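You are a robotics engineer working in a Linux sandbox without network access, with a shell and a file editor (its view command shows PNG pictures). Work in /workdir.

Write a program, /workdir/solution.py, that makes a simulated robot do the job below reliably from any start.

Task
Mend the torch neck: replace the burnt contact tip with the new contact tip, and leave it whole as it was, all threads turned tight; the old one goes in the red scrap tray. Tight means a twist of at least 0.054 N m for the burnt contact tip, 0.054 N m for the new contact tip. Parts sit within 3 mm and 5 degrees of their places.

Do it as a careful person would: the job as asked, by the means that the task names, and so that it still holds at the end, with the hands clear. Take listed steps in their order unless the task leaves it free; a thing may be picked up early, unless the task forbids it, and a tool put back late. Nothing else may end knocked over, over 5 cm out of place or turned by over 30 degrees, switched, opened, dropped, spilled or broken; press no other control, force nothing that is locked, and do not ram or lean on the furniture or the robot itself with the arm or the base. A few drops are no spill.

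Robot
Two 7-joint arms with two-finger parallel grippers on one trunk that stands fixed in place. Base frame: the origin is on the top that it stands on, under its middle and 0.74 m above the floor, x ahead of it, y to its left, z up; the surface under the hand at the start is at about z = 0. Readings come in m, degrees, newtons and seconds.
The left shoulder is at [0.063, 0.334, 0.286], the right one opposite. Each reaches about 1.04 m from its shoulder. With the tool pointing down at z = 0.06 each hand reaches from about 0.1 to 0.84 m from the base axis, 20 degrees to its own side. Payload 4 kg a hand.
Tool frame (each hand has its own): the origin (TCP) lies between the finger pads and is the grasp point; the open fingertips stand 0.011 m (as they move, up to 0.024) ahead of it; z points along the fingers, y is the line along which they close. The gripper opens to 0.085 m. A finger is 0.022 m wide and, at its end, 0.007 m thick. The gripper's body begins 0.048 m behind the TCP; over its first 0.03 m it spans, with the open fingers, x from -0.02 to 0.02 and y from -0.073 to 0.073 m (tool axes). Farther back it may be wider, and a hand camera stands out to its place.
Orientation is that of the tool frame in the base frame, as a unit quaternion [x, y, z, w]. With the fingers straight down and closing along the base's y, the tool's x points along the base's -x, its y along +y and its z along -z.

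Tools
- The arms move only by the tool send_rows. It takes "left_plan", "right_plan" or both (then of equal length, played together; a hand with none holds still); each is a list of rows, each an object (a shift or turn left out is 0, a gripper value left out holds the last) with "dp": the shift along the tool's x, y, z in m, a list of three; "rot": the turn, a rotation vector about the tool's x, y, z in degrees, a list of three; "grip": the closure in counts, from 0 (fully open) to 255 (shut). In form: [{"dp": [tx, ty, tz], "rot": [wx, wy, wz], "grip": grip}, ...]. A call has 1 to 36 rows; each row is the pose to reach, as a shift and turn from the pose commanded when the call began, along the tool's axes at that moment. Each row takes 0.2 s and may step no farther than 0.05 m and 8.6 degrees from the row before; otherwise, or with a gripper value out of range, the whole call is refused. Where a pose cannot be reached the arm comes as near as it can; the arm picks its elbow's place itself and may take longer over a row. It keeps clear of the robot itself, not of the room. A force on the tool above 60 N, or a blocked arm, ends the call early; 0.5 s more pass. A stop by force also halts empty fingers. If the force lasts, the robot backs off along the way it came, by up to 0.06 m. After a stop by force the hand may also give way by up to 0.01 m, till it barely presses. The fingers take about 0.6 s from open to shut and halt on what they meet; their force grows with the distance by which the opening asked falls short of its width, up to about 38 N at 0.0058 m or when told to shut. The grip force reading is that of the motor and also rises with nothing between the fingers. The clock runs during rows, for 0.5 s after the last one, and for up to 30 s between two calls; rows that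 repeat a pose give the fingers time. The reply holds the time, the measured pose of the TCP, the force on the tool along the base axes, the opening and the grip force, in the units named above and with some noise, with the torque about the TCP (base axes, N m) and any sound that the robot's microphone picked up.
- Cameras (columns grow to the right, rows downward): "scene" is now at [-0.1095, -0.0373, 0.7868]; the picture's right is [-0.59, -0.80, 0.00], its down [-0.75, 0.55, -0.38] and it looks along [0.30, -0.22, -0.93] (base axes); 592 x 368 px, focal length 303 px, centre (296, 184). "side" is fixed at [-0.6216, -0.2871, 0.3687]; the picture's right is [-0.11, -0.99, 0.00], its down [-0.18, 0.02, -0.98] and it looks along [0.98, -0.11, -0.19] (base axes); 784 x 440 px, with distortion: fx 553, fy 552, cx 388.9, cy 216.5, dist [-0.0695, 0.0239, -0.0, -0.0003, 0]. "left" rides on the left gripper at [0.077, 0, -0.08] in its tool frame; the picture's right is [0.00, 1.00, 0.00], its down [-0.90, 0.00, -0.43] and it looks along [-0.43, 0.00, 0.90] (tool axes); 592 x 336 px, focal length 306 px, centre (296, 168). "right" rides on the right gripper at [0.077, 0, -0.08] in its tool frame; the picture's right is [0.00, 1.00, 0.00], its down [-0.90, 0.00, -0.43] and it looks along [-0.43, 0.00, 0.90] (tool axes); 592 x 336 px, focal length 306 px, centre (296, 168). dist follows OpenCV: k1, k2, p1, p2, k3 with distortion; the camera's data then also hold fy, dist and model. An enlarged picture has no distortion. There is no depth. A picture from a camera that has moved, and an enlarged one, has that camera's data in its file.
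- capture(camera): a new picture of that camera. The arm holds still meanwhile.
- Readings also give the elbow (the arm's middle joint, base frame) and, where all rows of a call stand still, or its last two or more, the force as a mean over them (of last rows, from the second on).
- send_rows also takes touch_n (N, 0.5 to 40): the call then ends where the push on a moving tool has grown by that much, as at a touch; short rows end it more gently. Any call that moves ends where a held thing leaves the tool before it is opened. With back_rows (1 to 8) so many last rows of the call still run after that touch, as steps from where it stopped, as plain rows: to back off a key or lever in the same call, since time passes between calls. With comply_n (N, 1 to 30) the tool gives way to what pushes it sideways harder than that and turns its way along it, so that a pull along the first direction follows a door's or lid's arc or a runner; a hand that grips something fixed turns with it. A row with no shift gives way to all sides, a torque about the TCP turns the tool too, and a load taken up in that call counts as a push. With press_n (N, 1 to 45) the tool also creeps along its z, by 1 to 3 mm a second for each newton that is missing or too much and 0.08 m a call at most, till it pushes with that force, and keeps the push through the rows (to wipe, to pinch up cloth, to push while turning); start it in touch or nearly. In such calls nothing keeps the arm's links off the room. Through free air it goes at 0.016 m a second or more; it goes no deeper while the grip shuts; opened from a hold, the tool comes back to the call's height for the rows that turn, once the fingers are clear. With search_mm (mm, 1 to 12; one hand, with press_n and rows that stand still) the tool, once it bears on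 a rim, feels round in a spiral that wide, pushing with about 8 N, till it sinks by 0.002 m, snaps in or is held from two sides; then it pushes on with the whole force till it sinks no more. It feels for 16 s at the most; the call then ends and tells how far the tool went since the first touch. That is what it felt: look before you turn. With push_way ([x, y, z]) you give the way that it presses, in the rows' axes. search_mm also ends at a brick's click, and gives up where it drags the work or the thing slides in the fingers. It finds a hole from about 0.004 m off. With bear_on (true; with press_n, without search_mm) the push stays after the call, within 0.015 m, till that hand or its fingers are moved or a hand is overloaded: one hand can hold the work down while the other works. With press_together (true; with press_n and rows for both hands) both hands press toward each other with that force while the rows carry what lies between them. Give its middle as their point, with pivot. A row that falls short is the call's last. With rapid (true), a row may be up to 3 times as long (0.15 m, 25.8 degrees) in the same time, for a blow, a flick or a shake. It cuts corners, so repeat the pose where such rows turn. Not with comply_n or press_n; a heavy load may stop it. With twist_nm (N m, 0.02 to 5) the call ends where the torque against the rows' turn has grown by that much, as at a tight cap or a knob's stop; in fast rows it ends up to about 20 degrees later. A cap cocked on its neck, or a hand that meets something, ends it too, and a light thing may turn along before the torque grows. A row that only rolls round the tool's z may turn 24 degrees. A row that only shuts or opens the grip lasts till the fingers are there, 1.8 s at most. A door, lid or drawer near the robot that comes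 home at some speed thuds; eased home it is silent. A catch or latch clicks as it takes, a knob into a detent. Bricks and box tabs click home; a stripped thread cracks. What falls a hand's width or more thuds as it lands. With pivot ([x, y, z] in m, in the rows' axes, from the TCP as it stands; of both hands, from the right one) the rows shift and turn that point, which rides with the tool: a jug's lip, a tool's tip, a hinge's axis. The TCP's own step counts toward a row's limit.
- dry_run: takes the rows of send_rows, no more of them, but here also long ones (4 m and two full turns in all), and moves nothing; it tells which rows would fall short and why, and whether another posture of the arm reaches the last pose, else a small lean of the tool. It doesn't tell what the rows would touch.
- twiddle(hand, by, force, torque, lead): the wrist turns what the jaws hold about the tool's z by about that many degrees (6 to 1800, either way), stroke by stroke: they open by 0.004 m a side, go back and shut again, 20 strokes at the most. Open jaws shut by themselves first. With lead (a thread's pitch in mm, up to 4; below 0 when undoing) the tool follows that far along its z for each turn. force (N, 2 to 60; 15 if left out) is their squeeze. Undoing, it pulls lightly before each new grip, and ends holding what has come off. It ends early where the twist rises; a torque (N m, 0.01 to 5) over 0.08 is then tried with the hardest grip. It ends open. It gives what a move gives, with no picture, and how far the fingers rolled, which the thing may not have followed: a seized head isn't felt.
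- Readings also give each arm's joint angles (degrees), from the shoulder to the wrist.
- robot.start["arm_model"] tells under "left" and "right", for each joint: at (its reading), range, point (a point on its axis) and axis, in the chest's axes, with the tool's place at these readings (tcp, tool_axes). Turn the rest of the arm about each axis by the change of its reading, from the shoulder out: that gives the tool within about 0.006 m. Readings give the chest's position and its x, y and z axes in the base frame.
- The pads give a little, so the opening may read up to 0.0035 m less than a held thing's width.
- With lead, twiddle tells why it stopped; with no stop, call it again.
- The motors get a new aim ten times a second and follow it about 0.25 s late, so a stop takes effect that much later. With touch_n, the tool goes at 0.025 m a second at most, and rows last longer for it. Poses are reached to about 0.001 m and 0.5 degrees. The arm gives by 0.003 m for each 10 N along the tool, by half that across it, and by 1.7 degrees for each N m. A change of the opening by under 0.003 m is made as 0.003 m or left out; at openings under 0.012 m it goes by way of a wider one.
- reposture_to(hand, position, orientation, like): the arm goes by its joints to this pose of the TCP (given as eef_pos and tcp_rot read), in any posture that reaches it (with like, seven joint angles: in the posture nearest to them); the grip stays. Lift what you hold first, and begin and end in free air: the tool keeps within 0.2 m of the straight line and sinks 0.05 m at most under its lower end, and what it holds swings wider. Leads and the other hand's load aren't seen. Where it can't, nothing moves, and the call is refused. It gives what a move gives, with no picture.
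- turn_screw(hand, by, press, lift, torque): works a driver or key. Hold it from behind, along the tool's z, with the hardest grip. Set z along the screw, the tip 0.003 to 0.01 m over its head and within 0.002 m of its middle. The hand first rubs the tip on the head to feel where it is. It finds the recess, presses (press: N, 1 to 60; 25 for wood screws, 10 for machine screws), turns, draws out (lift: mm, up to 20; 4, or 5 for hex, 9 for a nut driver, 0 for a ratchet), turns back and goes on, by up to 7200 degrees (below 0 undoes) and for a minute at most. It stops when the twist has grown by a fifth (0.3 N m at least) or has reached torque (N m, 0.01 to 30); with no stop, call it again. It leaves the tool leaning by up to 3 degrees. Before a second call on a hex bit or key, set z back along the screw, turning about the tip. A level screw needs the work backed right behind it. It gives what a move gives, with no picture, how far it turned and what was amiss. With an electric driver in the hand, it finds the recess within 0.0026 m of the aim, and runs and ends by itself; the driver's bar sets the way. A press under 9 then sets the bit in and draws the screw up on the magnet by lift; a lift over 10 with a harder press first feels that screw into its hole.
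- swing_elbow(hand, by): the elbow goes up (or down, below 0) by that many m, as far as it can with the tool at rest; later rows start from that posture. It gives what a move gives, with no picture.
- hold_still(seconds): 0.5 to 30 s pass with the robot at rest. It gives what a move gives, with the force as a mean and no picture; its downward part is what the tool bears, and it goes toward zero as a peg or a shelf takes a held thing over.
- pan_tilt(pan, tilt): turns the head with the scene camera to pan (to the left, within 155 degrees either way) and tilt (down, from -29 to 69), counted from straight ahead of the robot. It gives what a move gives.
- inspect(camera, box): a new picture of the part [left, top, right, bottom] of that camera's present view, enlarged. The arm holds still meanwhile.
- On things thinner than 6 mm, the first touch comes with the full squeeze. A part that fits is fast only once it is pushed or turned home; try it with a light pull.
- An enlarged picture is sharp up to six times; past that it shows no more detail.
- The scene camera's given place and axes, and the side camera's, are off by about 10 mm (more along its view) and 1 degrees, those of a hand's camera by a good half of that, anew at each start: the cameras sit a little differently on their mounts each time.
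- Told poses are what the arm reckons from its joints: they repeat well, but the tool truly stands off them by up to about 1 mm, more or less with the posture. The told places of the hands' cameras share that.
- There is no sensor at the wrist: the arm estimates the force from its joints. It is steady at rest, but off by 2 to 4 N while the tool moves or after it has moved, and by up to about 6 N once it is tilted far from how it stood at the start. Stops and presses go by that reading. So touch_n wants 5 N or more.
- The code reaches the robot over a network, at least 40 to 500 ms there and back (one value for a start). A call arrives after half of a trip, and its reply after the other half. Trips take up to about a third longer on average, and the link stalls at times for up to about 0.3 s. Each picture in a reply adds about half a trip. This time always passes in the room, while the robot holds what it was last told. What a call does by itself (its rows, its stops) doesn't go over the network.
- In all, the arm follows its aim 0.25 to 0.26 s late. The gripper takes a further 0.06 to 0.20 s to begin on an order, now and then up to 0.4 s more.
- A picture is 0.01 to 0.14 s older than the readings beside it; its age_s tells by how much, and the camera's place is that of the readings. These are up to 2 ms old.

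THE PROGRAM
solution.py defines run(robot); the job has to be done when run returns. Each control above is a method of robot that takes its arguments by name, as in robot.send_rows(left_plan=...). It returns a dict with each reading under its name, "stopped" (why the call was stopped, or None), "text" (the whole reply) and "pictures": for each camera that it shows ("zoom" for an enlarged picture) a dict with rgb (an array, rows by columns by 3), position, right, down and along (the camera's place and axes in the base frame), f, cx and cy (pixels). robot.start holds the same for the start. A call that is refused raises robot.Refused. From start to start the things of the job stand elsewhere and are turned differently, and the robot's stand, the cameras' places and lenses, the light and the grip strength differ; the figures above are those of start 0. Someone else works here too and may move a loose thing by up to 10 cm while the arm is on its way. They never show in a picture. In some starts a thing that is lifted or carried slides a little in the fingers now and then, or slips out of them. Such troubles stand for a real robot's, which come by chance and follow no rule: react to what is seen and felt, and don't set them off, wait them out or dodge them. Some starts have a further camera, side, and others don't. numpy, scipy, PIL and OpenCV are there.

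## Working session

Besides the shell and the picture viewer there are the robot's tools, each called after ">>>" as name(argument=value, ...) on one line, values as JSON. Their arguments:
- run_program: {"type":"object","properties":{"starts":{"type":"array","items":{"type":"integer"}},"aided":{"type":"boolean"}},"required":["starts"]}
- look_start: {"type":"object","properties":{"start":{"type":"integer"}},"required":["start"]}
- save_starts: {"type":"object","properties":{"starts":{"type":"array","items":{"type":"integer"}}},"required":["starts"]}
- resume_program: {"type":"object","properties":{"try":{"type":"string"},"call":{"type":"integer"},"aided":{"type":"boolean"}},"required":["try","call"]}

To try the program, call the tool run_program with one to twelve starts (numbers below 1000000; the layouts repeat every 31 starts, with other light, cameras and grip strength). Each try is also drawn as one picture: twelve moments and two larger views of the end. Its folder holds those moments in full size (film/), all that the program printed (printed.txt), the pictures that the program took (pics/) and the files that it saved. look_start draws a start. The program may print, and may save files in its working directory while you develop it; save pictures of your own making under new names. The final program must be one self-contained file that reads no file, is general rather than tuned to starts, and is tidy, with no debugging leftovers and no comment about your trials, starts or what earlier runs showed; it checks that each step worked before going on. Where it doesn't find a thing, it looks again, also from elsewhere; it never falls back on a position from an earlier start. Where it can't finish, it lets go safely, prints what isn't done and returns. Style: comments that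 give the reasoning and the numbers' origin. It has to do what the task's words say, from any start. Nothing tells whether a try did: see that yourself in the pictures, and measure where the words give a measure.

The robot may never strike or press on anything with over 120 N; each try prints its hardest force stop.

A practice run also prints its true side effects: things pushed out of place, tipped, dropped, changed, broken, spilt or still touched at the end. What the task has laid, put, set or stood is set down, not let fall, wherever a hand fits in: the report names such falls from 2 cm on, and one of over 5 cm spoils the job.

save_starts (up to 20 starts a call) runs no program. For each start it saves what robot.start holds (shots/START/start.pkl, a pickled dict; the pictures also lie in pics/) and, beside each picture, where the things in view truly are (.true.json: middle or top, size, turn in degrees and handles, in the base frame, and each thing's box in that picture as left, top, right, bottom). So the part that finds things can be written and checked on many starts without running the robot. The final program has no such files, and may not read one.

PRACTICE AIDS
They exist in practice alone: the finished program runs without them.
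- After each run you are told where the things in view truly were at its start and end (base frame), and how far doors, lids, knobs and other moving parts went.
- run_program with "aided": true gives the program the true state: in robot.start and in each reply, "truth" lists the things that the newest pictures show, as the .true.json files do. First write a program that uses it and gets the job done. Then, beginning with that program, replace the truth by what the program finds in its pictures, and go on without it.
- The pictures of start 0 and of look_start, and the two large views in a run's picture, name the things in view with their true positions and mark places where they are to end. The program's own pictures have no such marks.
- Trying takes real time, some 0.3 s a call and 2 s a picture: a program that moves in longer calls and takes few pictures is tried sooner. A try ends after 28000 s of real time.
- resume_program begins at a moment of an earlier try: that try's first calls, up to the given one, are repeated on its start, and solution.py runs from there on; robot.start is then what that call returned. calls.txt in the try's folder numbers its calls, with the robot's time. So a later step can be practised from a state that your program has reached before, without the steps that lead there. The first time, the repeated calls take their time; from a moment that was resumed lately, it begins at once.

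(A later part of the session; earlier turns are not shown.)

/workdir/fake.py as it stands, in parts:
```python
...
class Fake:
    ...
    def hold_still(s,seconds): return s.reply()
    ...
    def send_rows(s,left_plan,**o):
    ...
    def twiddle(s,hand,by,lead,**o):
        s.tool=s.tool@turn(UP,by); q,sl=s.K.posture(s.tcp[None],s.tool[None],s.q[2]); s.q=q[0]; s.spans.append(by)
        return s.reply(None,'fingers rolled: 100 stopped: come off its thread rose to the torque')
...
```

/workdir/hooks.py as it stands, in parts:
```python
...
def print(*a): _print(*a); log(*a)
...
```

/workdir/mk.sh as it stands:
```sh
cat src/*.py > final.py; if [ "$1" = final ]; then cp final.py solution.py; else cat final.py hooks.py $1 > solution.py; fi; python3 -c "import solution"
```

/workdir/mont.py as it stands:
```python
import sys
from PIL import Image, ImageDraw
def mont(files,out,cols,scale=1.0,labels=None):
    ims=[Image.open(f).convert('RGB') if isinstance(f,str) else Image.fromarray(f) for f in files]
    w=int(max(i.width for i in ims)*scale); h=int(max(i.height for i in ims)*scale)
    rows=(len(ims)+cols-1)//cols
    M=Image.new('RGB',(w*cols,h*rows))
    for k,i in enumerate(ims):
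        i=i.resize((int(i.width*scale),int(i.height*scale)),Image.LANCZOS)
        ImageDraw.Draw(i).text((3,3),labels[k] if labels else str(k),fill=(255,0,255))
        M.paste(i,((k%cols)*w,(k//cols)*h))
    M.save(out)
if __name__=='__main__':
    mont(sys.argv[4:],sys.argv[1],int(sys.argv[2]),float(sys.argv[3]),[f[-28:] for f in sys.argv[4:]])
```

View /workdir/o.png

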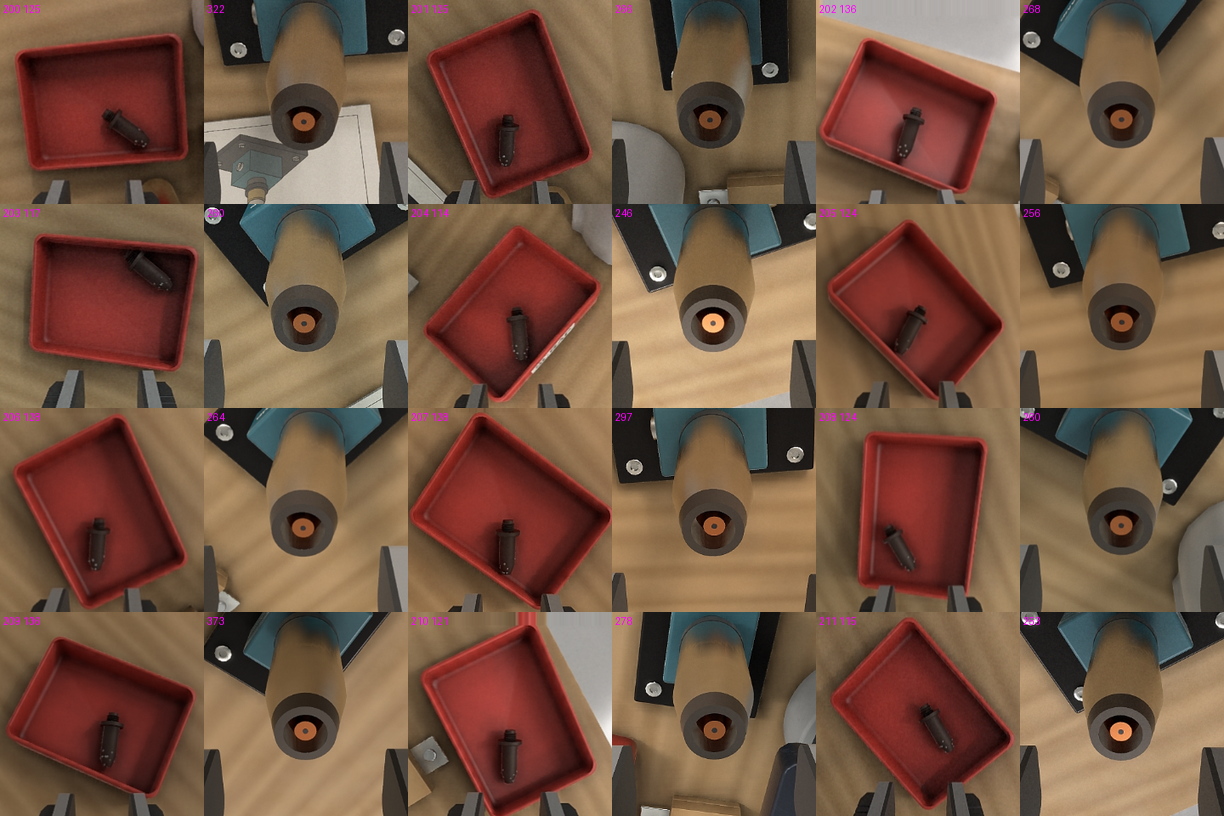

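```bash
cd /workdir; cp solution.py final_052.py; for s in 200 204 209; do echo $s $(grep twiddle runs/052_start$s/calls.txt | tail -1); done; cat > solution.py <<'E'
import numpy as np
def run(robot):
    def yaw():
        r = robot.capture(camera='left')
        return [t.get('yaw') for t in r.get('truth', []) if t['name'] == 'new contact tip']
    print(robot.start['text'].split('\n')[-1][:90], 'tip yaw', yaw())
    zero = robot.hold_still(seconds=1)['left_moment'][2]
    robot.send_rows(left_plan=[{'grip': 255}])
    out = []
    for k in range(14):
        r = robot.send_rows(left_plan=[{'rot': [0, 0, -1.0]}])
        out.append((round(robot.hold_still(seconds=0.5)['left_moment'][2] - zero, 3), *(yaw() if k % 4 == 0 else [])))
    print(out)
E
```

```text
200 244 719.4 s twiddle
204 176 507.9 s twiddle
209 212 576.3 s twiddle
```

>>> resume_program(try="052_start204", call=176, aided=true)

```text
start 204: the program ran to its end; ended at 549 s after 35 calls; force stops 0; side effects: tn tip is still touched; picture: runs/053_start204/film.png
truly, at the start (base frame, m): new contact tip middle [0.084, 0.073, 0.008], turned -78.0 degrees; torch nozzle middle [0.11, -0.155, 0.103], turned 90.0 degrees; scrap top [0.014, 0.203, 0.004], turned 80.0 degrees
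truly, at the end (base frame, m): gas diffuser middle [0.11, -0.155, 0.091], turned 90.0 degrees; new contact tip middle [0.11, -0.155, 0.119], turned 22.0 degrees; torch nozzle middle [0.189, -0.235, 0.039], turned 89.0 degrees; scrap top [0.014, 0.203, 0.004], turned 80.0 degrees; clamp bar middle [0.04, -0.61, 0.007], turned 88.0 degrees; star knob middle [0.04, -0.535, 0.016], turned 90.0 degrees; leaflet middle [-0.218, 0.001, 0.133], turned 78.0 degrees; red scrap tray middle [0.014, 0.203, 0.013], turned 80.0 degrees
stopped: the twist at the wrist rose to the torque asked for tip yaw [11.0]
[(-0.03, 11.0), (-0.06,), (-0.07,), (-0.08,), (-0.13, 14.0), (-0.08,), (-0.05,), (-0.13,), (-0.16, 17.0), (-0.05,), (-0.02,), (-0.02,), (-0.15, 21.0), (-0.1,)]
```

>>> resume_program(try="052_start200", call=244, aided=true)

```text
start 200: the program ran to its end; ended at 761 s after 35 calls; force stops 0; side effects: tn tip is still touched; picture: runs/054_start200/film.png
truly, at the start (base frame, m): new contact tip middle [0.052, -0.108, 0.008], turned -165.0 degrees; torch nozzle middle [0.025, -0.18, 0.103], turned -45.0 degrees; scrap top [0.181, -0.388, 0.004], turned -53.0 degrees; leaflet middle [0.278, -0.175, 0.133], turned -43.0 degrees; red scrap tray middle [0.181, -0.388, 0.013], turned -53.0 degrees
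truly, at the end (base frame, m): gas diffuser middle [0.025, -0.18, 0.091], turned -45.0 degrees; new contact tip middle [0.025, -0.18, 0.119], turned 152.0 degrees; torch nozzle middle [0.224, -0.311, 0.039], turned -25.0 degrees; burnt contact tip middle [0.187, -0.364, 0.012], turned -180.0 degrees; scrap top [0.181, -0.389, 0.004], turned -53.0 degrees; leaflet middle [0.278, -0.175, 0.133], turned -43.0 degrees; red scrap tray middle [0.181, -0.389, 0.013], turned -53.0 degrees
stopped: the twist at the wrist rose to the torque asked for tip yaw [139.0]
[(-0.19, 140.0), (-0.04,), (-0.09,), (0.0,), (-0.08, 143.0), (-0.03,), (0.02,), (-0.06,), (-0.02, 147.0), (0.01,), (0.01,), (0.01,), (0.01, 151.0), (0.14,)]
```

```bash
cd /workdir; cat > solution.py <<'E'
import numpy as np
def run(robot):
    def yaw():
        r = robot.capture(camera='left')
        return [t.get('yaw') for t in r.get('truth', []) if t['name'] == 'new contact tip']
    def mean(n=12):
        v = [robot.hold_still(seconds=0.5)['left_moment'][2] for _ in range(n)]
        return round(float(np.mean(v)), 3), round(float(np.std(v)), 3)
    def roll(by): robot.send_rows(left_plan=[{'rot': [0, 0, by]}])
    print('open', mean(), 'long', [robot.hold_still(seconds=6)['left_moment'][2] for _ in range(5)], yaw())
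    roll(3); print('open after +', mean()); roll(-3); print('open after -', mean())
    robot.send_rows(left_plan=[{'grip': 255}]); print('shut', mean(), yaw())
    for by in [-1] * 3 + [-3] * 6 + [3] * 11:
        roll(by); print(by, mean(), yaw(), end='; ')
E
```

```text
(no output)
```

>>> resume_program(try="052_start200", call=244, aided=true)

```text
start 200: the program ran to its end; ended at 1197 s after 338 calls; force stops 0; side effects: tn tip is still touched; picture: runs/055_start200/film.png
truly, at the start (base frame, m): new contact tip middle [0.052, -0.108, 0.008], turned -165.0 degrees; torch nozzle middle [0.025, -0.18, 0.103], turned -45.0 degrees; scrap top [0.181, -0.388, 0.004], turned -53.0 degrees; leaflet middle [0.278, -0.175, 0.133], turned -43.0 degrees; red scrap tray middle [0.181, -0.388, 0.013], turned -53.0 degrees
truly, at the end (base frame, m): gas diffuser middle [0.025, -0.18, 0.091], turned -45.0 degrees; new contact tip middle [0.025, -0.18, 0.119], turned 136.0 degrees; torch nozzle middle [0.224, -0.311, 0.039], turned -25.0 degrees; burnt contact tip middle [0.187, -0.364, 0.012], turned -180.0 degrees; leaflet middle [0.278, -0.175, 0.133], turned -43.0 degrees; red scrap tray middle [0.181, -0.389, 0.013], turned -53.0 degrees
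open (-0.086, 0.006) long [-0.11, -0.1, -0.11, -0.1, -0.1] [139.0]
open after + (-0.024, 0.005)
open after - (-0.167, 0.006)
shut (-0.168, 0.007) [139.0]
-1 (-0.234, 0.016) [140.0]; -1 (-0.128, 0.012) [141.0]; -1 (-0.139, 0.018) [141.0]; -3 (0.01, 0.012) [144.0]; -3 (-0.07, 0.014) [147.0]; -3 (-0.004, 0.006) [150.0]; -3 (-0.133, 0.005) [153.0]; -3 (-0.004, 0.006) [156.0]; -3 (-0.011, 0.01) [159.0]; 3 (0.043, 0.006) [157.0]; 3 (0.142, 0.013) [154.0]; 3 (0.073, 0.014) [151.0]; 3 (0.069, 0.014) [148.0]; 3 (0.114, 0.021) [146.0]; 3 (0.117, 0.015) [143.0]; 3 (-0.117, 0.015) [140.0]; 3 (-0.052, 0.02) [137.0]; 3 (-0.049, 0.016) [136.0]; 3 (0.123, 0.017) [136.0]; 3 (0.063, 0.02) [136.0];
```

```bash
cd /workdir; cat > solution.py <<'E'
import numpy as np
def run(robot):
    def yaw():
        r = robot.capture(camera='left')
        return [t.get('yaw') for t in r.get('truth', []) if t['name'] == 'new contact tip']
    def tail(r): return ' '.join(l for l in r['text'].split('\n') if not l.startswith(('left', 'right', 'chest', 'head', 'time')))[:120]
    print('left at', yaw())
    def loosen():
        robot.send_rows(left_plan=[{'grip': 255}]); robot.send_rows(left_plan=[{'rot': [0, 0, -8 * k]} for k in range(1, 6)])
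        robot.send_rows(left_plan=[{'grip': 180}]); robot.send_rows(left_plan=[{'rot': [0, 0, 8 * k]} for k in range(1, 4)]); print('loosened', yaw())
    loosen()
    for t in (0.02, 0.04, 0.054, 0.07, 0.085, 0.1, 0.12, 0.15, 0.2):
        before = robot.hold_still(seconds=0.5)['left_joint angles'][6]
        r = robot.twiddle(hand='left', by=60, force=20, torque=t, lead=1.5); print(t, yaw(), tail(r))
        d = r['left_joint angles'][6] - before
        n = int(abs(d) // 8) + 1
        robot.send_rows(left_plan=[{'rot': [0, 0, -abs(d) * k / n * np.sign(d) * SIGN]} for k in range(1, n + 1)])
SIGN = 1
E
grep -A3 "> turn_tip new" runs/049_start181/log.txt | head -2 | cut -c1-200;  grep "twidd" runs/049_start181/log.txt | tail -2 | cut -c1-220; grep -B1 "twidd" runs/049_start181/log.txt | tail -3 | head -1| cut -c1-200
```

```text
> turn_tip new contact tip
  [174] 363s repos 0  [ 0.1093 -0.1554  0.185 ] [  0.    0.1 -39.8] w 0.0259 F [0.2, -0.9, 0.7] q [ 83  30  -1  89   0  61 -45]
  [189] 455s twidd 0 {'by': 150, 'force': 20, 'torque': 0.1} [ 0.1102 -0.1549  0.137 ] [ -0.   -0.1 169.9] w 0.0189 F [-0.8, 0.1, 0.3] q [ 56  43 -47  92  35  61  77] fingers rolled: 150.0 strokes: 2
  [191] 472s twidd 0 {'by': 150, 'force': 20, 'torque': 0.1} [ 0.1101 -0.155   0.1366] [  0.3   0.2 -70. ] w 0.0189 F [-0.6, 0.1, 0.4] q [ 74  36 -16  92  11  54 -24] fingers rolled: 11.0 strokes: 2 stopped: the twist at
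  [189] 455s twidd 0 {'by': 150, 'force': 20, 'torque': 0.1} [ 0.1102 -0.1549  0.137 ] [ -0.   -0.1 169.9] w 0.0189 F [-0.8, 0.1, 0.3] q [ 56  43 -47  92  35  61  77] fingers rolled: 150.0 strokes: 2
```

```bash
cd /workdir; cat > solution.py <<'E'
import numpy as np
from scipy.spatial.transform import Rotation as R
def run(robot):
    def yaw():
        r = robot.capture(camera='left')
        return [t.get('yaw') for t in r.get('truth', []) if t['name'] == 'new contact tip']
    def tail(r): return ' '.join(l for l in r['text'].split('\n') if not l.startswith(('left', 'right', 'chest', 'head', 'time')))[:120]
    home = R.from_quat(robot.start['left_tcp_rot'])
    def back():
        d = (R.from_quat(robot.hold_still(seconds=0.5)['left_tcp_rot']).inv() * home).as_rotvec(degrees=True)[2]
        n = int(abs(d) // 8) + 1
        robot.send_rows(left_plan=[{'rot': [0, 0, d * k / n]} for k in range(1, n + 1)])
    def loosen():
        robot.send_rows(left_plan=[{'grip': 255}]); robot.send_rows(left_plan=[{'rot': [0, 0, -8 * k]} for k in range(1, 8)])
        robot.send_rows(left_plan=[{'grip': 180}]); back(); print('loosened', yaw())
    print('left at', yaw()); loosen()
    for t in (0.02, 0.04, 0.054, 0.07, 0.085, 0.1, 0.12, 0.15, 0.2):
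        r = robot.twiddle(hand='left', by=60, force=20, torque=t, lead=1.5); print(t, yaw(), tail(r)); back()
    loosen()
    for t in (0.02, 0.03, 0.04, 0.054, 0.07, 0.085, 0.1, 0.12, 0.15):
        robot.send_rows(left_plan=[{'grip': 255}])
        r = robot.send_rows(left_plan=[{'rot': [0, 0, (2 if t == 0.02 else 0.7) * k]} for k in range(1, 31)], twist_nm=t); print('rows', t, yaw(), tail(r)[:60])
        robot.send_rows(left_plan=[{'grip': 180}]); back()
E
```

```text
(no output)
```

>>> resume_program(try="052_start200", call=244, aided=true)

```text
start 200: the program ran to its end; ended at 958 s after 103 calls; force stops 0; side effects: none; picture: runs/056_start200/film.png
truly, at the start (base frame, m): new contact tip middle [0.052, -0.108, 0.008], turned -165.0 degrees; torch nozzle middle [0.025, -0.18, 0.103], turned -45.0 degrees; scrap top [0.181, -0.388, 0.004], turned -53.0 degrees; leaflet middle [0.278, -0.175, 0.133], turned -43.0 degrees; red scrap tray middle [0.181, -0.388, 0.013], turned -53.0 degrees
truly, at the end (base frame, m): gas diffuser middle [0.025, -0.18, 0.091], turned -45.0 degrees; new contact tip middle [0.025, -0.18, 0.119], turned 136.0 degrees; torch nozzle middle [0.224, -0.311, 0.039], turned -25.0 degrees; burnt contact tip middle [0.187, -0.364, 0.012], turned -180.0 degrees; leaflet middle [0.278, -0.175, 0.133], turned -43.0 degrees; red scrap tray middle [0.181, -0.389, 0.013], turned -53.0 degrees
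left at [139.0]
loosened [-165.0]
0.02 [-174.0] fingers rolled: 9.0 strokes: 2 stopped: the twist at the wrist rose to the torque asked for
0.04 [154.0] fingers rolled: 31.0 strokes: 2 stopped: the twist at the wrist rose to the torque asked for
0.054 [148.0] fingers rolled: 1.0 strokes: 2 stopped: the twist at the wrist rose to the torque asked for
0.07 [143.0] fingers rolled: 2.0 strokes: 2 stopped: the twist at the wrist rose to the torque asked for
0.085 [139.0] fingers rolled: 2.0 strokes: 2 stopped: the twist at the wrist rose to the torque asked for
0.1 [138.0] fingers rolled: 2.0 strokes: 2 stopped: the twist at the wrist rose to the torque asked for
0.12 [138.0] fingers rolled: 2.0 strokes: 2 stopped: the twist at the wrist rose to the torque asked for
0.15 [140.0] fingers rolled: 2.0 strokes: 2 stopped: the twist at the wrist rose to the torque asked for
0.2 [136.0] fingers rolled: 60.0 strokes: 1
loosened [-167.0]
rows 0.02 [-169.0] stopped in row 3 (left hand): the torque grew by the amount 
rows 0.03 [-171.0] stopped in row 4 (left hand): the torque grew by the amount 
rows 0.04 [-171.0] stopped in row 3 (left hand): the torque grew by the amount 
rows 0.054 [-174.0] stopped in row 4 (left hand): the torque grew by the amount 
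rows 0.07 [-179.0] stopped in row 8 (left hand): the torque grew by the amount 
rows 0.085 [161.0] 
rows 0.1 [140.0] 
rows 0.12 [139.0] stopped in row 4 (left hand): the torque grew by the amount 
rows 0.15 [136.0] stopped in row 24 (left hand): the torque grew by the amount
```

```bash
cd /workdir; cat > solution.py <<'E'
import numpy as np
from scipy.spatial.transform import Rotation as R
def run(robot):
    def yaw():
        r = robot.capture(camera='left')
        return [t.get('yaw') for t in r.get('truth', []) if t['name'] == 'new contact tip']
    def tail(r): return ' '.join(l for l in r['text'].split('\n') if not l.startswith(('left', 'right', 'chest', 'head', 'time')))[:45]
    home = R.from_quat(robot.start['left_tcp_rot'])
    def back():
        d = (R.from_quat(robot.hold_still(seconds=0.5)['left_tcp_rot']).inv() * home).as_rotvec(degrees=True)[2]
        n = int(abs(d) // 8) + 1
        robot.send_rows(left_plan=[{'rot': [0, 0, d * k / n]} for k in range(1, n + 1)])
    print('left at', yaw(), tail(robot.start))
    r = robot.twiddle(hand='left', by=30, force=20, torque=0.1, lead=1.5); print('again', yaw(), tail(r)); back()
    g = robot.send_rows(left_plan=[{'grip': 255}])['left_grasp_force']
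    r = robot.send_rows(left_plan=[{'rot': [0, 0, 2 * k]} for k in range(1, 13)]); print('slip', yaw(), g, tail(r))
    robot.send_rows(left_plan=[{'grip': 180}])
    robot.send_rows(left_plan=[{'grip': 255}]); robot.send_rows(left_plan=[{'rot': [0, 0, -8 * k]} for k in range(1, 7)])
    robot.send_rows(left_plan=[{'grip': 180}]); back(); print('loosened', yaw())
    r = robot.twiddle(hand='left', by=60, force=20, torque=0.054, lead=1.5); print('0.054 gauge', yaw(), tail(r))
E
for s in 201 202 203 204 205 206 207 208 209 210 211; do echo -n "$s:$(grep twiddle runs/052_start$s/calls.txt | tail -1 | cut -d' ' -f1) "; done
```

```text
201:192 202:196 203:189 204:176 205:181 206:190 207:223 208:190 209:212 210:190 211:186 
```

>>> resume_program(try="052_start204", call=176, aided=true)

```text
start 204: the program ran to its end; ended at 551 s after 17 calls; force stops 0; side effects: none; picture: runs/057_start204/film.png
truly, at the start (base frame, m): new contact tip middle [0.084, 0.073, 0.008], turned -78.0 degrees; torch nozzle middle [0.11, -0.155, 0.103], turned 90.0 degrees; scrap top [0.014, 0.203, 0.004], turned 80.0 degrees
truly, at the end (base frame, m): gas diffuser middle [0.11, -0.155, 0.091], turned 90.0 degrees; new contact tip middle [0.11, -0.155, 0.119], turned 24.0 degrees; torch nozzle middle [0.189, -0.235, 0.039], turned 89.0 degrees; burnt contact tip middle [0.028, 0.192, 0.012], turned -144.0 degrees; scrap top [0.014, 0.203, 0.004], turned 80.0 degrees; clamp bar middle [0.04, -0.61, 0.007], turned 88.0 degrees; star knob middle [0.04, -0.535, 0.016], turned 90.0 degrees; leaflet middle [-0.218, 0.001, 0.133], turned 78.0 degrees; red scrap tray middle [0.014, 0.203, 0.013], turned 80.0 degrees
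left at [11.0] fingers rolled: 22.0 strokes: 2 stopped: the 
again [12.0] fingers rolled: 2.0 strokes: 2 stopped: the t
slip [11.0] 30.2 
loosened [56.0]
0.054 gauge [24.0] fingers rolled: 22.0 strokes: 2 stopped: the
```

>>> resume_program(try="052_start201", call=192, aided=true)

```text
start 201: the program ran to its end; ended at 584 s after 17 calls; force stops 0; side effects: none; picture: runs/058_start201/film.png
truly, at the start (base frame, m): new contact tip middle [0.063, -0.107, 0.008], turned -127.0 degrees; torch nozzle middle [0.025, -0.18, 0.103], turned -45.0 degrees; scrap top [0.241, -0.402, 0.004], turned -67.0 degrees; leaflet middle [0.287, -0.179, 0.133], turned -46.0 degrees; red scrap tray middle [0.241, -0.402, 0.013], turned -67.0 degrees
truly, at the end (base frame, m): gas diffuser middle [0.025, -0.18, 0.091], turned -45.0 degrees; new contact tip middle [0.025, -0.18, 0.119], turned -75.0 degrees; torch nozzle middle [0.205, -0.32, 0.039], turned -65.0 degrees; leaflet middle [0.287, -0.179, 0.133], turned -46.0 degrees; red scrap tray middle [0.241, -0.402, 0.013], turned -67.0 degrees; star knob middle [-0.194, 0.138, 0.016], turned -45.0 degrees
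left at [-87.0] fingers rolled: 120.0 strokes: 2
again [-88.0] fingers rolled: 2.0 strokes: 2 stopped: the t
slip [-89.0] 38.0 
loosened [-43.0]
0.054 gauge [-75.0] fingers rolled: 11.0 strokes: 2 stopped: the
```

>>> resume_program(try="052_start202", call=196, aided=true)

```text
start 202: the program ran to its end; ended at 586 s after 17 calls; force stops 0; side effects: none; picture: runs/059_start202/film.png
truly, at the start (base frame, m): new contact tip middle [0.064, -0.204, 0.018], turned 17.0 degrees; torch nozzle middle [0.025, -0.18, 0.103], turned -45.0 degrees; scrap top [0.172, -0.429, 0.004], turned -54.0 degrees; leaflet middle [0.35, -0.121, 0.133], turned -59.0 degrees
truly, at the end (base frame, m): gas diffuser middle [0.025, -0.18, 0.091], turned -45.0 degrees; new contact tip middle [0.025, -0.18, 0.119], turned 2.0 degrees; torch nozzle middle [0.215, -0.22, 0.039], turned -25.0 degrees; scrap top [0.172, -0.429, 0.004], turned -54.0 degrees; red scrap tray middle [0.172, -0.429, 0.013], turned -54.0 degrees; leaflet middle [0.35, -0.121, 0.133], turned -59.0 degrees; star knob middle [-0.194, 0.138, 0.016], turned -45.0 degrees
left at [-9.0] fingers rolled: 2.0 strokes: 2 stopped: the t
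again [-9.0] fingers rolled: 2.0 strokes: 2 stopped: the t
slip [-11.0] 41.1 
loosened [37.0]
0.054 gauge [2.0] fingers rolled: 32.0 strokes: 2 stopped: the
```

>>> resume_program(try="052_start208", call=190, aided=true)

```text
start 208: the program ran to its end; ended at 578 s after 17 calls; force stops 0; side effects: none; picture: runs/060_start208/film.png
truly, at the start (base frame, m): new contact tip middle [0.087, -0.097, 0.008], turned -11.0 degrees; torch nozzle middle [0.11, -0.205, 0.103], turned 90.0 degrees; scrap top [0.089, 0.133, 0.004], turned 56.0 degrees
truly, at the end (base frame, m): gas diffuser middle [0.11, -0.205, 0.091], turned 90.0 degrees; new contact tip middle [0.11, -0.205, 0.119], turned 36.0 degrees; torch nozzle middle [0.191, -0.255, 0.039], turned 100.0 degrees; clamp bar middle [0.04, -0.66, 0.007], turned 88.0 degrees; star knob middle [0.04, -0.585, 0.016], turned 90.0 degrees; red scrap tray middle [0.089, 0.133, 0.013], turned 56.0 degrees; leaflet middle [-0.225, 0.027, 0.133], turned 76.0 degrees
left at [22.0] fingers rolled: 111.0 strokes: 4 stopped: the
again [22.0] fingers rolled: 2.0 strokes: 2 stopped: the t
slip [22.0] 31.2 
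loosened [69.0]
0.054 gauge [36.0] fingers rolled: 32.0 strokes: 2 stopped: the
```

>>> resume_program(try="052_start210", call=190, aided=true)

```text
start 210: the program ran to its end; ended at 498 s after 17 calls; force stops 0; side effects: none; picture: runs/061_start210/film.png
truly, at the start (base frame, m): new contact tip middle [0.097, -0.1, 0.018], turned -157.0 degrees; torch nozzle middle [0.11, -0.055, 0.103], turned 90.0 degrees; scrap top [0.194, 0.092, 0.004], turned 85.0 degrees
truly, at the end (base frame, m): gas diffuser middle [0.11, -0.056, 0.091], turned 90.0 degrees; new contact tip middle [0.11, -0.055, 0.119], turned 2.0 degrees; torch nozzle middle [0.17, -0.186, 0.039], turned 96.0 degrees; burnt contact tip middle [0.18, 0.072, 0.012], turned 141.0 degrees; scrap top [0.194, 0.092, 0.004], turned 85.0 degrees; red scrap tray middle [0.194, 0.092, 0.013], turned 85.0 degrees; leaflet middle [-0.218, 0.035, 0.133], turned 84.0 degrees; clamp bar middle [0.04, -0.51, 0.007], turned 88.0 degrees; star knob middle [0.04, -0.435, 0.016], turned 90.0 degrees; leaflet middle [-0.289, -0.805, 0.133], turned 90.0 degrees; long square tube middle [0.05, -1.01, 0.015], turned 178.0 degrees
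left at [-6.0] fingers rolled: 38.0 strokes: 2 stopped: the 
again [-8.0] fingers rolled: 2.0 strokes: 2 stopped: the t
slip [-9.0] 32.7 
loosened [39.0]
0.054 gauge [2.0] fingers rolled: 32.0 strokes: 2 stopped: the
```

>>> resume_program(try="052_start205", call=181, aided=true)

```text
start 205: the program ran to its end; ended at 536 s after 17 calls; force stops 0; side effects: none; picture: runs/062_start205/film.png
truly, at the start (base frame, m): new contact tip middle [0.179, -0.357, 0.008], turned -125.0 degrees; torch nozzle middle [0.025, -0.18, 0.103], turned -45.0 degrees; scrap top [0.291, -0.457, 0.004], turned -19.0 degrees; leaflet middle [0.361, -0.147, 0.133], turned -61.0 degrees; red scrap tray middle [0.291, -0.457, 0.013], turned -19.0 degrees
truly, at the end (base frame, m): gas diffuser middle [0.025, -0.18, 0.091], turned -45.0 degrees; new contact tip middle [0.025, -0.18, 0.119], turned 4.0 degrees; torch nozzle middle [0.076, -0.081, 0.039], turned 25.0 degrees; burnt contact tip middle [0.292, -0.44, 0.012], turned 177.0 degrees; scrap top [0.291, -0.457, 0.004], turned -19.0 degrees; leaflet middle [0.361, -0.147, 0.133], turned -61.0 degrees; star knob middle [-0.194, 0.138, 0.016], turned -45.0 degrees; red scrap tray middle [0.291, -0.457, 0.013], turned -19.0 degrees
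left at [-9.0] fingers rolled: 88.0 strokes: 3 stopped: the 
again [-10.0] fingers rolled: 2.0 strokes: 2 stopped: the t
slip [-11.0] 44.4 
loosened [36.0]
0.054 gauge [4.0] fingers rolled: 32.0 strokes: 2 stopped: the
```

```bash
cd /workdir; sh mk.sh final; cmp solution.py final_052.py && echo same
```

```text
same
```

>>> run_program(starts=[212,213,214,215,216,217,218,219,220,221], aided=false)

```text
start 212: the program ran to its end; ended at 509 s after 213 calls; force stops 0; side effects: none; picture: runs/063_start212/film.png
truly, at the start (base frame, m): new contact tip middle [0.188, -0.029, 0.008], turned 64.0 degrees; torch nozzle middle [0.11, -0.155, 0.103], turned 90.0 degrees; scrap top [0.043, 0.156, 0.004], turned 72.0 degrees
truly, at the end (base frame, m): new contact tip middle [0.11, -0.155, 0.119], turned 15.0 degrees; torch nozzle middle [0.11, -0.155, 0.103], turned 88.0 degrees; scrap top [0.043, 0.156, 0.004], turned 72.0 degrees; clamp bar middle [0.04, -0.61, 0.007], turned 88.0 degrees; star knob middle [0.04, -0.535, 0.016], turned 90.0 degrees; red scrap tray middle [0.043, 0.156, 0.013], turned 72.0 degrees; leaflet middle [-0.22, 0.093, 0.133], turned 73.0 degrees
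The torch neck is mended.

start 213: the program ran to its end; ended at 617 s after 266 calls; force stops 0; side effects: none; picture: runs/063_start213/film.png
truly, at the start (base frame, m): new contact tip middle [0.099, 0.011, 0.008], turned -18.0 degrees; torch nozzle middle [0.11, -0.105, 0.103], turned 90.0 degrees; scrap top [0.007, 0.174, 0.004], turned 90.0 degrees
truly, at the end (base frame, m): new contact tip middle [0.11, -0.105, 0.119], turned 40.0 degrees; torch nozzle middle [0.11, -0.105, 0.103], turned 95.0 degrees; burnt contact tip middle [0.018, 0.171, 0.012], turned 38.0 degrees; scrap top [0.007, 0.175, 0.004], turned 90.0 degrees; clamp bar middle [0.04, -0.56, 0.007], turned 88.0 degrees; star knob middle [0.04, -0.485, 0.016], turned 90.0 degrees; leaflet middle [-0.179, 0.016, 0.133], turned 84.0 degrees; red scrap tray middle [0.007, 0.175, 0.013], turned 90.0 degrees; leaflet middle [-0.289, -0.855, 0.133], turned 90.0 degrees
Setback: missed the new contact tip
Setback: the new contact tip slipped out of the fingers
The torch neck is mended.

start 214: the program ran to its end; ended at 455 s after 218 calls; force stops 0; side effects: none; picture: runs/063_start214/film.png
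truly, at the start (base frame, m): new contact tip middle [0.135, -0.036, 0.011], turned 17.0 degrees; torch nozzle middle [0.11, -0.205, 0.103], turned 90.0 degrees; scrap top [0.129, 0.169, 0.004], turned 95.0 degrees
truly, at the end (base frame, m): gas diffuser middle [0.11, -0.205, 0.091], turned 90.0 degrees; new contact tip middle [0.031, -0.057, 0.008], turned -118.0 degrees; torch nozzle middle [0.011, -0.154, 0.039], turned 84.0 degrees; burnt contact tip middle [0.129, 0.161, 0.012], turned 174.0 degrees; scrap top [0.129, 0.169, 0.004], turned 95.0 degrees; clamp bar middle [0.04, -0.66, 0.007], turned 88.0 degrees; leaflet middle [-0.185, -0.111, 0.133], turned 87.0 degrees; star knob middle [0.04, -0.585, 0.016], turned 90.0 degrees; red scrap tray middle [0.129, 0.169, 0.013], turned 95.0 degrees
Setback: the new contact tip slipped out of the fingers
Setback: found no way to grip the new contact tip
Setback: found no way to grip the new contact tip
Setback: found no way to grip the new contact tip
Setback: found no way to grip the new contact tip
Setback: found no way to grip the new contact tip
Not done: screw the new tip in tight; put the nozzle back on

start 215: the program ran to its end; ended at 634 s after 244 calls; force stops 0; side effects: none; picture: runs/063_start215/film.png
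truly, at the start (base frame, m): new contact tip middle [0.176, -0.364, 0.008], turned 50.0 degrees; torch nozzle middle [0.025, -0.18, 0.103], turned -45.0 degrees; scrap top [0.277, -0.398, 0.004], turned -58.0 degrees; leaflet middle [0.307, -0.148, 0.133], turned -47.0 degrees; red scrap tray middle [0.277, -0.398, 0.013], turned -58.0 degrees
truly, at the end (base frame, m): gas diffuser middle [0.024, -0.181, 0.091], turned -40.0 degrees; new contact tip middle [0.025, -0.18, 0.119], turned -16.0 degrees; torch nozzle middle [0.025, -0.18, 0.103], turned -65.0 degrees; scrap top [0.277, -0.398, 0.004], turned -58.0 degrees; leaflet middle [0.307, -0.148, 0.133], turned -47.0 degrees; red scrap tray middle [0.277, -0.398, 0.013], turned -58.0 degrees
The torch neck is mended.

start 216: the program ran to its end; ended at 552 s after 209 calls; force stops 0; side effects: none; picture: runs/063_start216/film.png
truly, at the start (base frame, m): new contact tip middle [0.019, -0.177, 0.008], turned -55.0 degrees; torch nozzle middle [0.11, -0.155, 0.103], turned 90.0 degrees; scrap top [0.135, 0.168, 0.004], turned 68.0 degrees
truly, at the end (base frame, m): new contact tip middle [0.11, -0.155, 0.119], turned -20.0 degrees; torch nozzle middle [0.11, -0.155, 0.103], turned 85.0 degrees; scrap top [0.135, 0.168, 0.004], turned 68.0 degrees; clamp bar middle [0.04, -0.61, 0.007], turned 88.0 degrees; star knob middle [0.04, -0.535, 0.016], turned 90.0 degrees; leaflet middle [-0.178, 0.003, 0.133], turned 86.0 degrees; red scrap tray middle [0.135, 0.168, 0.013], turned 68.0 degrees
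The torch neck is mended.

start 217: the program ran to its end; ended at 595 s after 243 calls; force stops 0; side effects: none; picture: runs/063_start217/film.png
truly, at the start (base frame, m): new contact tip middle [0.113, -0.144, 0.008], turned -159.0 degrees; torch nozzle middle [0.025, -0.18, 0.103], turned -45.0 degrees; scrap top [0.205, -0.433, 0.004], turned -39.0 degrees; leaflet middle [0.355, -0.051, 0.133], turned -28.0 degrees; red scrap tray middle [0.205, -0.433, 0.013], turned -39.0 degrees
truly, at the end (base frame, m): new contact tip middle [0.025, -0.18, 0.119], turned 14.0 degrees; torch nozzle middle [0.025, -0.18, 0.103], turned -44.0 degrees; scrap top [0.205, -0.433, 0.004], turned -39.0 degrees; leaflet middle [0.355, -0.051, 0.133], turned -28.0 degrees; red scrap tray middle [0.205, -0.433, 0.013], turned -39.0 degrees
The torch neck is mended.

start 218: the program ran to its end; ended at 549 s after 210 calls; force stops 0; side effects: none; picture: runs/063_start218/film.png
truly, at the start (base frame, m): new contact tip middle [0.017, -0.12, 0.008], turned -90.0 degrees; torch nozzle middle [0.11, -0.155, 0.103], turned 90.0 degrees; scrap top [0.018, 0.151, 0.004], turned 108.0 degrees
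truly, at the end (base frame, m): new contact tip middle [0.11, -0.155, 0.119], turned -21.0 degrees; torch nozzle middle [0.11, -0.155, 0.103], turned 105.0 degrees; clamp bar middle [0.04, -0.61, 0.007], turned 88.0 degrees; star knob middle [0.04, -0.535, 0.016], turned 90.0 degrees; leaflet middle [-0.194, -0.117, 0.133], turned 100.0 degrees; red scrap tray middle [0.018, 0.151, 0.013], turned 108.0 degrees
The torch neck is mended.

start 219: the program ran to its end; ended at 664 s after 253 calls; force stops 0; side effects: none; picture: runs/063_start219/film.png
truly, at the start (base frame, m): new contact tip middle [0.075, -0.241, 0.008], turned -145.0 degrees; torch nozzle middle [0.025, -0.18, 0.103], turned -45.0 degrees; scrap top [0.311, -0.32, 0.004], turned -45.0 degrees; leaflet middle [0.32, 0.0, 0.133], turned -29.0 degrees; red scrap tray middle [0.311, -0.32, 0.013], turned -45.0 degrees
truly, at the end (base frame, m): new contact tip middle [0.025, -0.18, 0.119], turned -50.0 degrees; torch nozzle middle [0.025, -0.18, 0.103], turned -44.0 degrees; burnt contact tip middle [0.291, -0.306, 0.012], turned 46.0 degrees; leaflet middle [0.32, 0.0, 0.133], turned -29.0 degrees; red scrap tray middle [0.311, -0.32, 0.013], turned -45.0 degrees
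Setback: missed the new contact tip
The torch neck is mended.

start 220: the program ran to its end; ended at 600 s after 237 calls; force stops 0; side effects: none; picture: runs/063_start220/film.png
truly, at the start (base frame, m): new contact tip middle [0.049, -0.158, 0.018], turned 143.0 degrees; torch nozzle middle [0.025, -0.18, 0.103], turned -45.0 degrees; scrap top [0.264, -0.339, 0.004], turned -43.0 degrees; leaflet middle [0.351, -0.175, 0.133], turned -42.0 degrees; red scrap tray middle [0.264, -0.339, 0.013], turned -43.0 degrees
truly, at the end (base frame, m): new contact tip middle [0.025, -0.18, 0.119], turned -14.0 degrees; torch nozzle middle [0.025, -0.18, 0.103], turned -45.0 degrees; scrap top [0.264, -0.34, 0.004], turned -43.0 degrees; leaflet middle [0.351, -0.175, 0.133], turned -42.0 degrees; red scrap tray middle [0.264, -0.34, 0.013], turned -43.0 degrees
The torch neck is mended.

start 221: the program ran to its end; ended at 544 s after 215 calls; force stops 0; side effects: none; picture: runs/063_start221/film.png
truly, at the start (base frame, m): new contact tip middle [0.189, -0.073, 0.008], turned -179.0 degrees; torch nozzle middle [0.11, -0.155, 0.103], turned 90.0 degrees; scrap top [0.047, 0.183, 0.004], turned 89.0 degrees
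truly, at the end (base frame, m): new contact tip middle [0.11, -0.155, 0.119], turned 68.0 degrees; torch nozzle middle [0.11, -0.155, 0.103], turned 87.0 degrees; scrap top [0.047, 0.182, 0.004], turned 89.0 degrees; clamp bar middle [0.04, -0.61, 0.007], turned 88.0 degrees; star knob middle [0.04, -0.535, 0.016], turned 90.0 degrees; leaflet middle [-0.176, -0.068, 0.133], turned 90.0 degrees; red scrap tray middle [0.047, 0.182, 0.013], turned 89.0 degrees
The torch neck is mended.
```

```bash
cd /workdir; D=runs/063_start215; ls $D/pics | grep png | tr '\n' ' '; python3 mont.py o.png 3 0.7 $(ls $D/pics/*_zoom.png | tail -9)
```

```text
000_left.png 000_right.png 000_scene.png 000_side.png 004_scene.png 005_zoom.png 007_scene.png 009_scene.png 014_left.png 016_zoom.png 020_left.png 022_zoom.png 026_left.png 028_zoom.png 035_left.png 037_zoom.png 058_left.png 067_zoom.png 115_left.png 124_left.png 127_left.png 129_zoom.png 135_zoom.png 143_zoom.png 166_left.png 177_left.png 179_zoom.png 187_zoom.png 193_zoom.png 200_zoom.png 203_zoom.png 205_zoom.png 216_zoom.png 250_zoom.png 257_zoom.png 284_zoom.png # notes (dev only)
```

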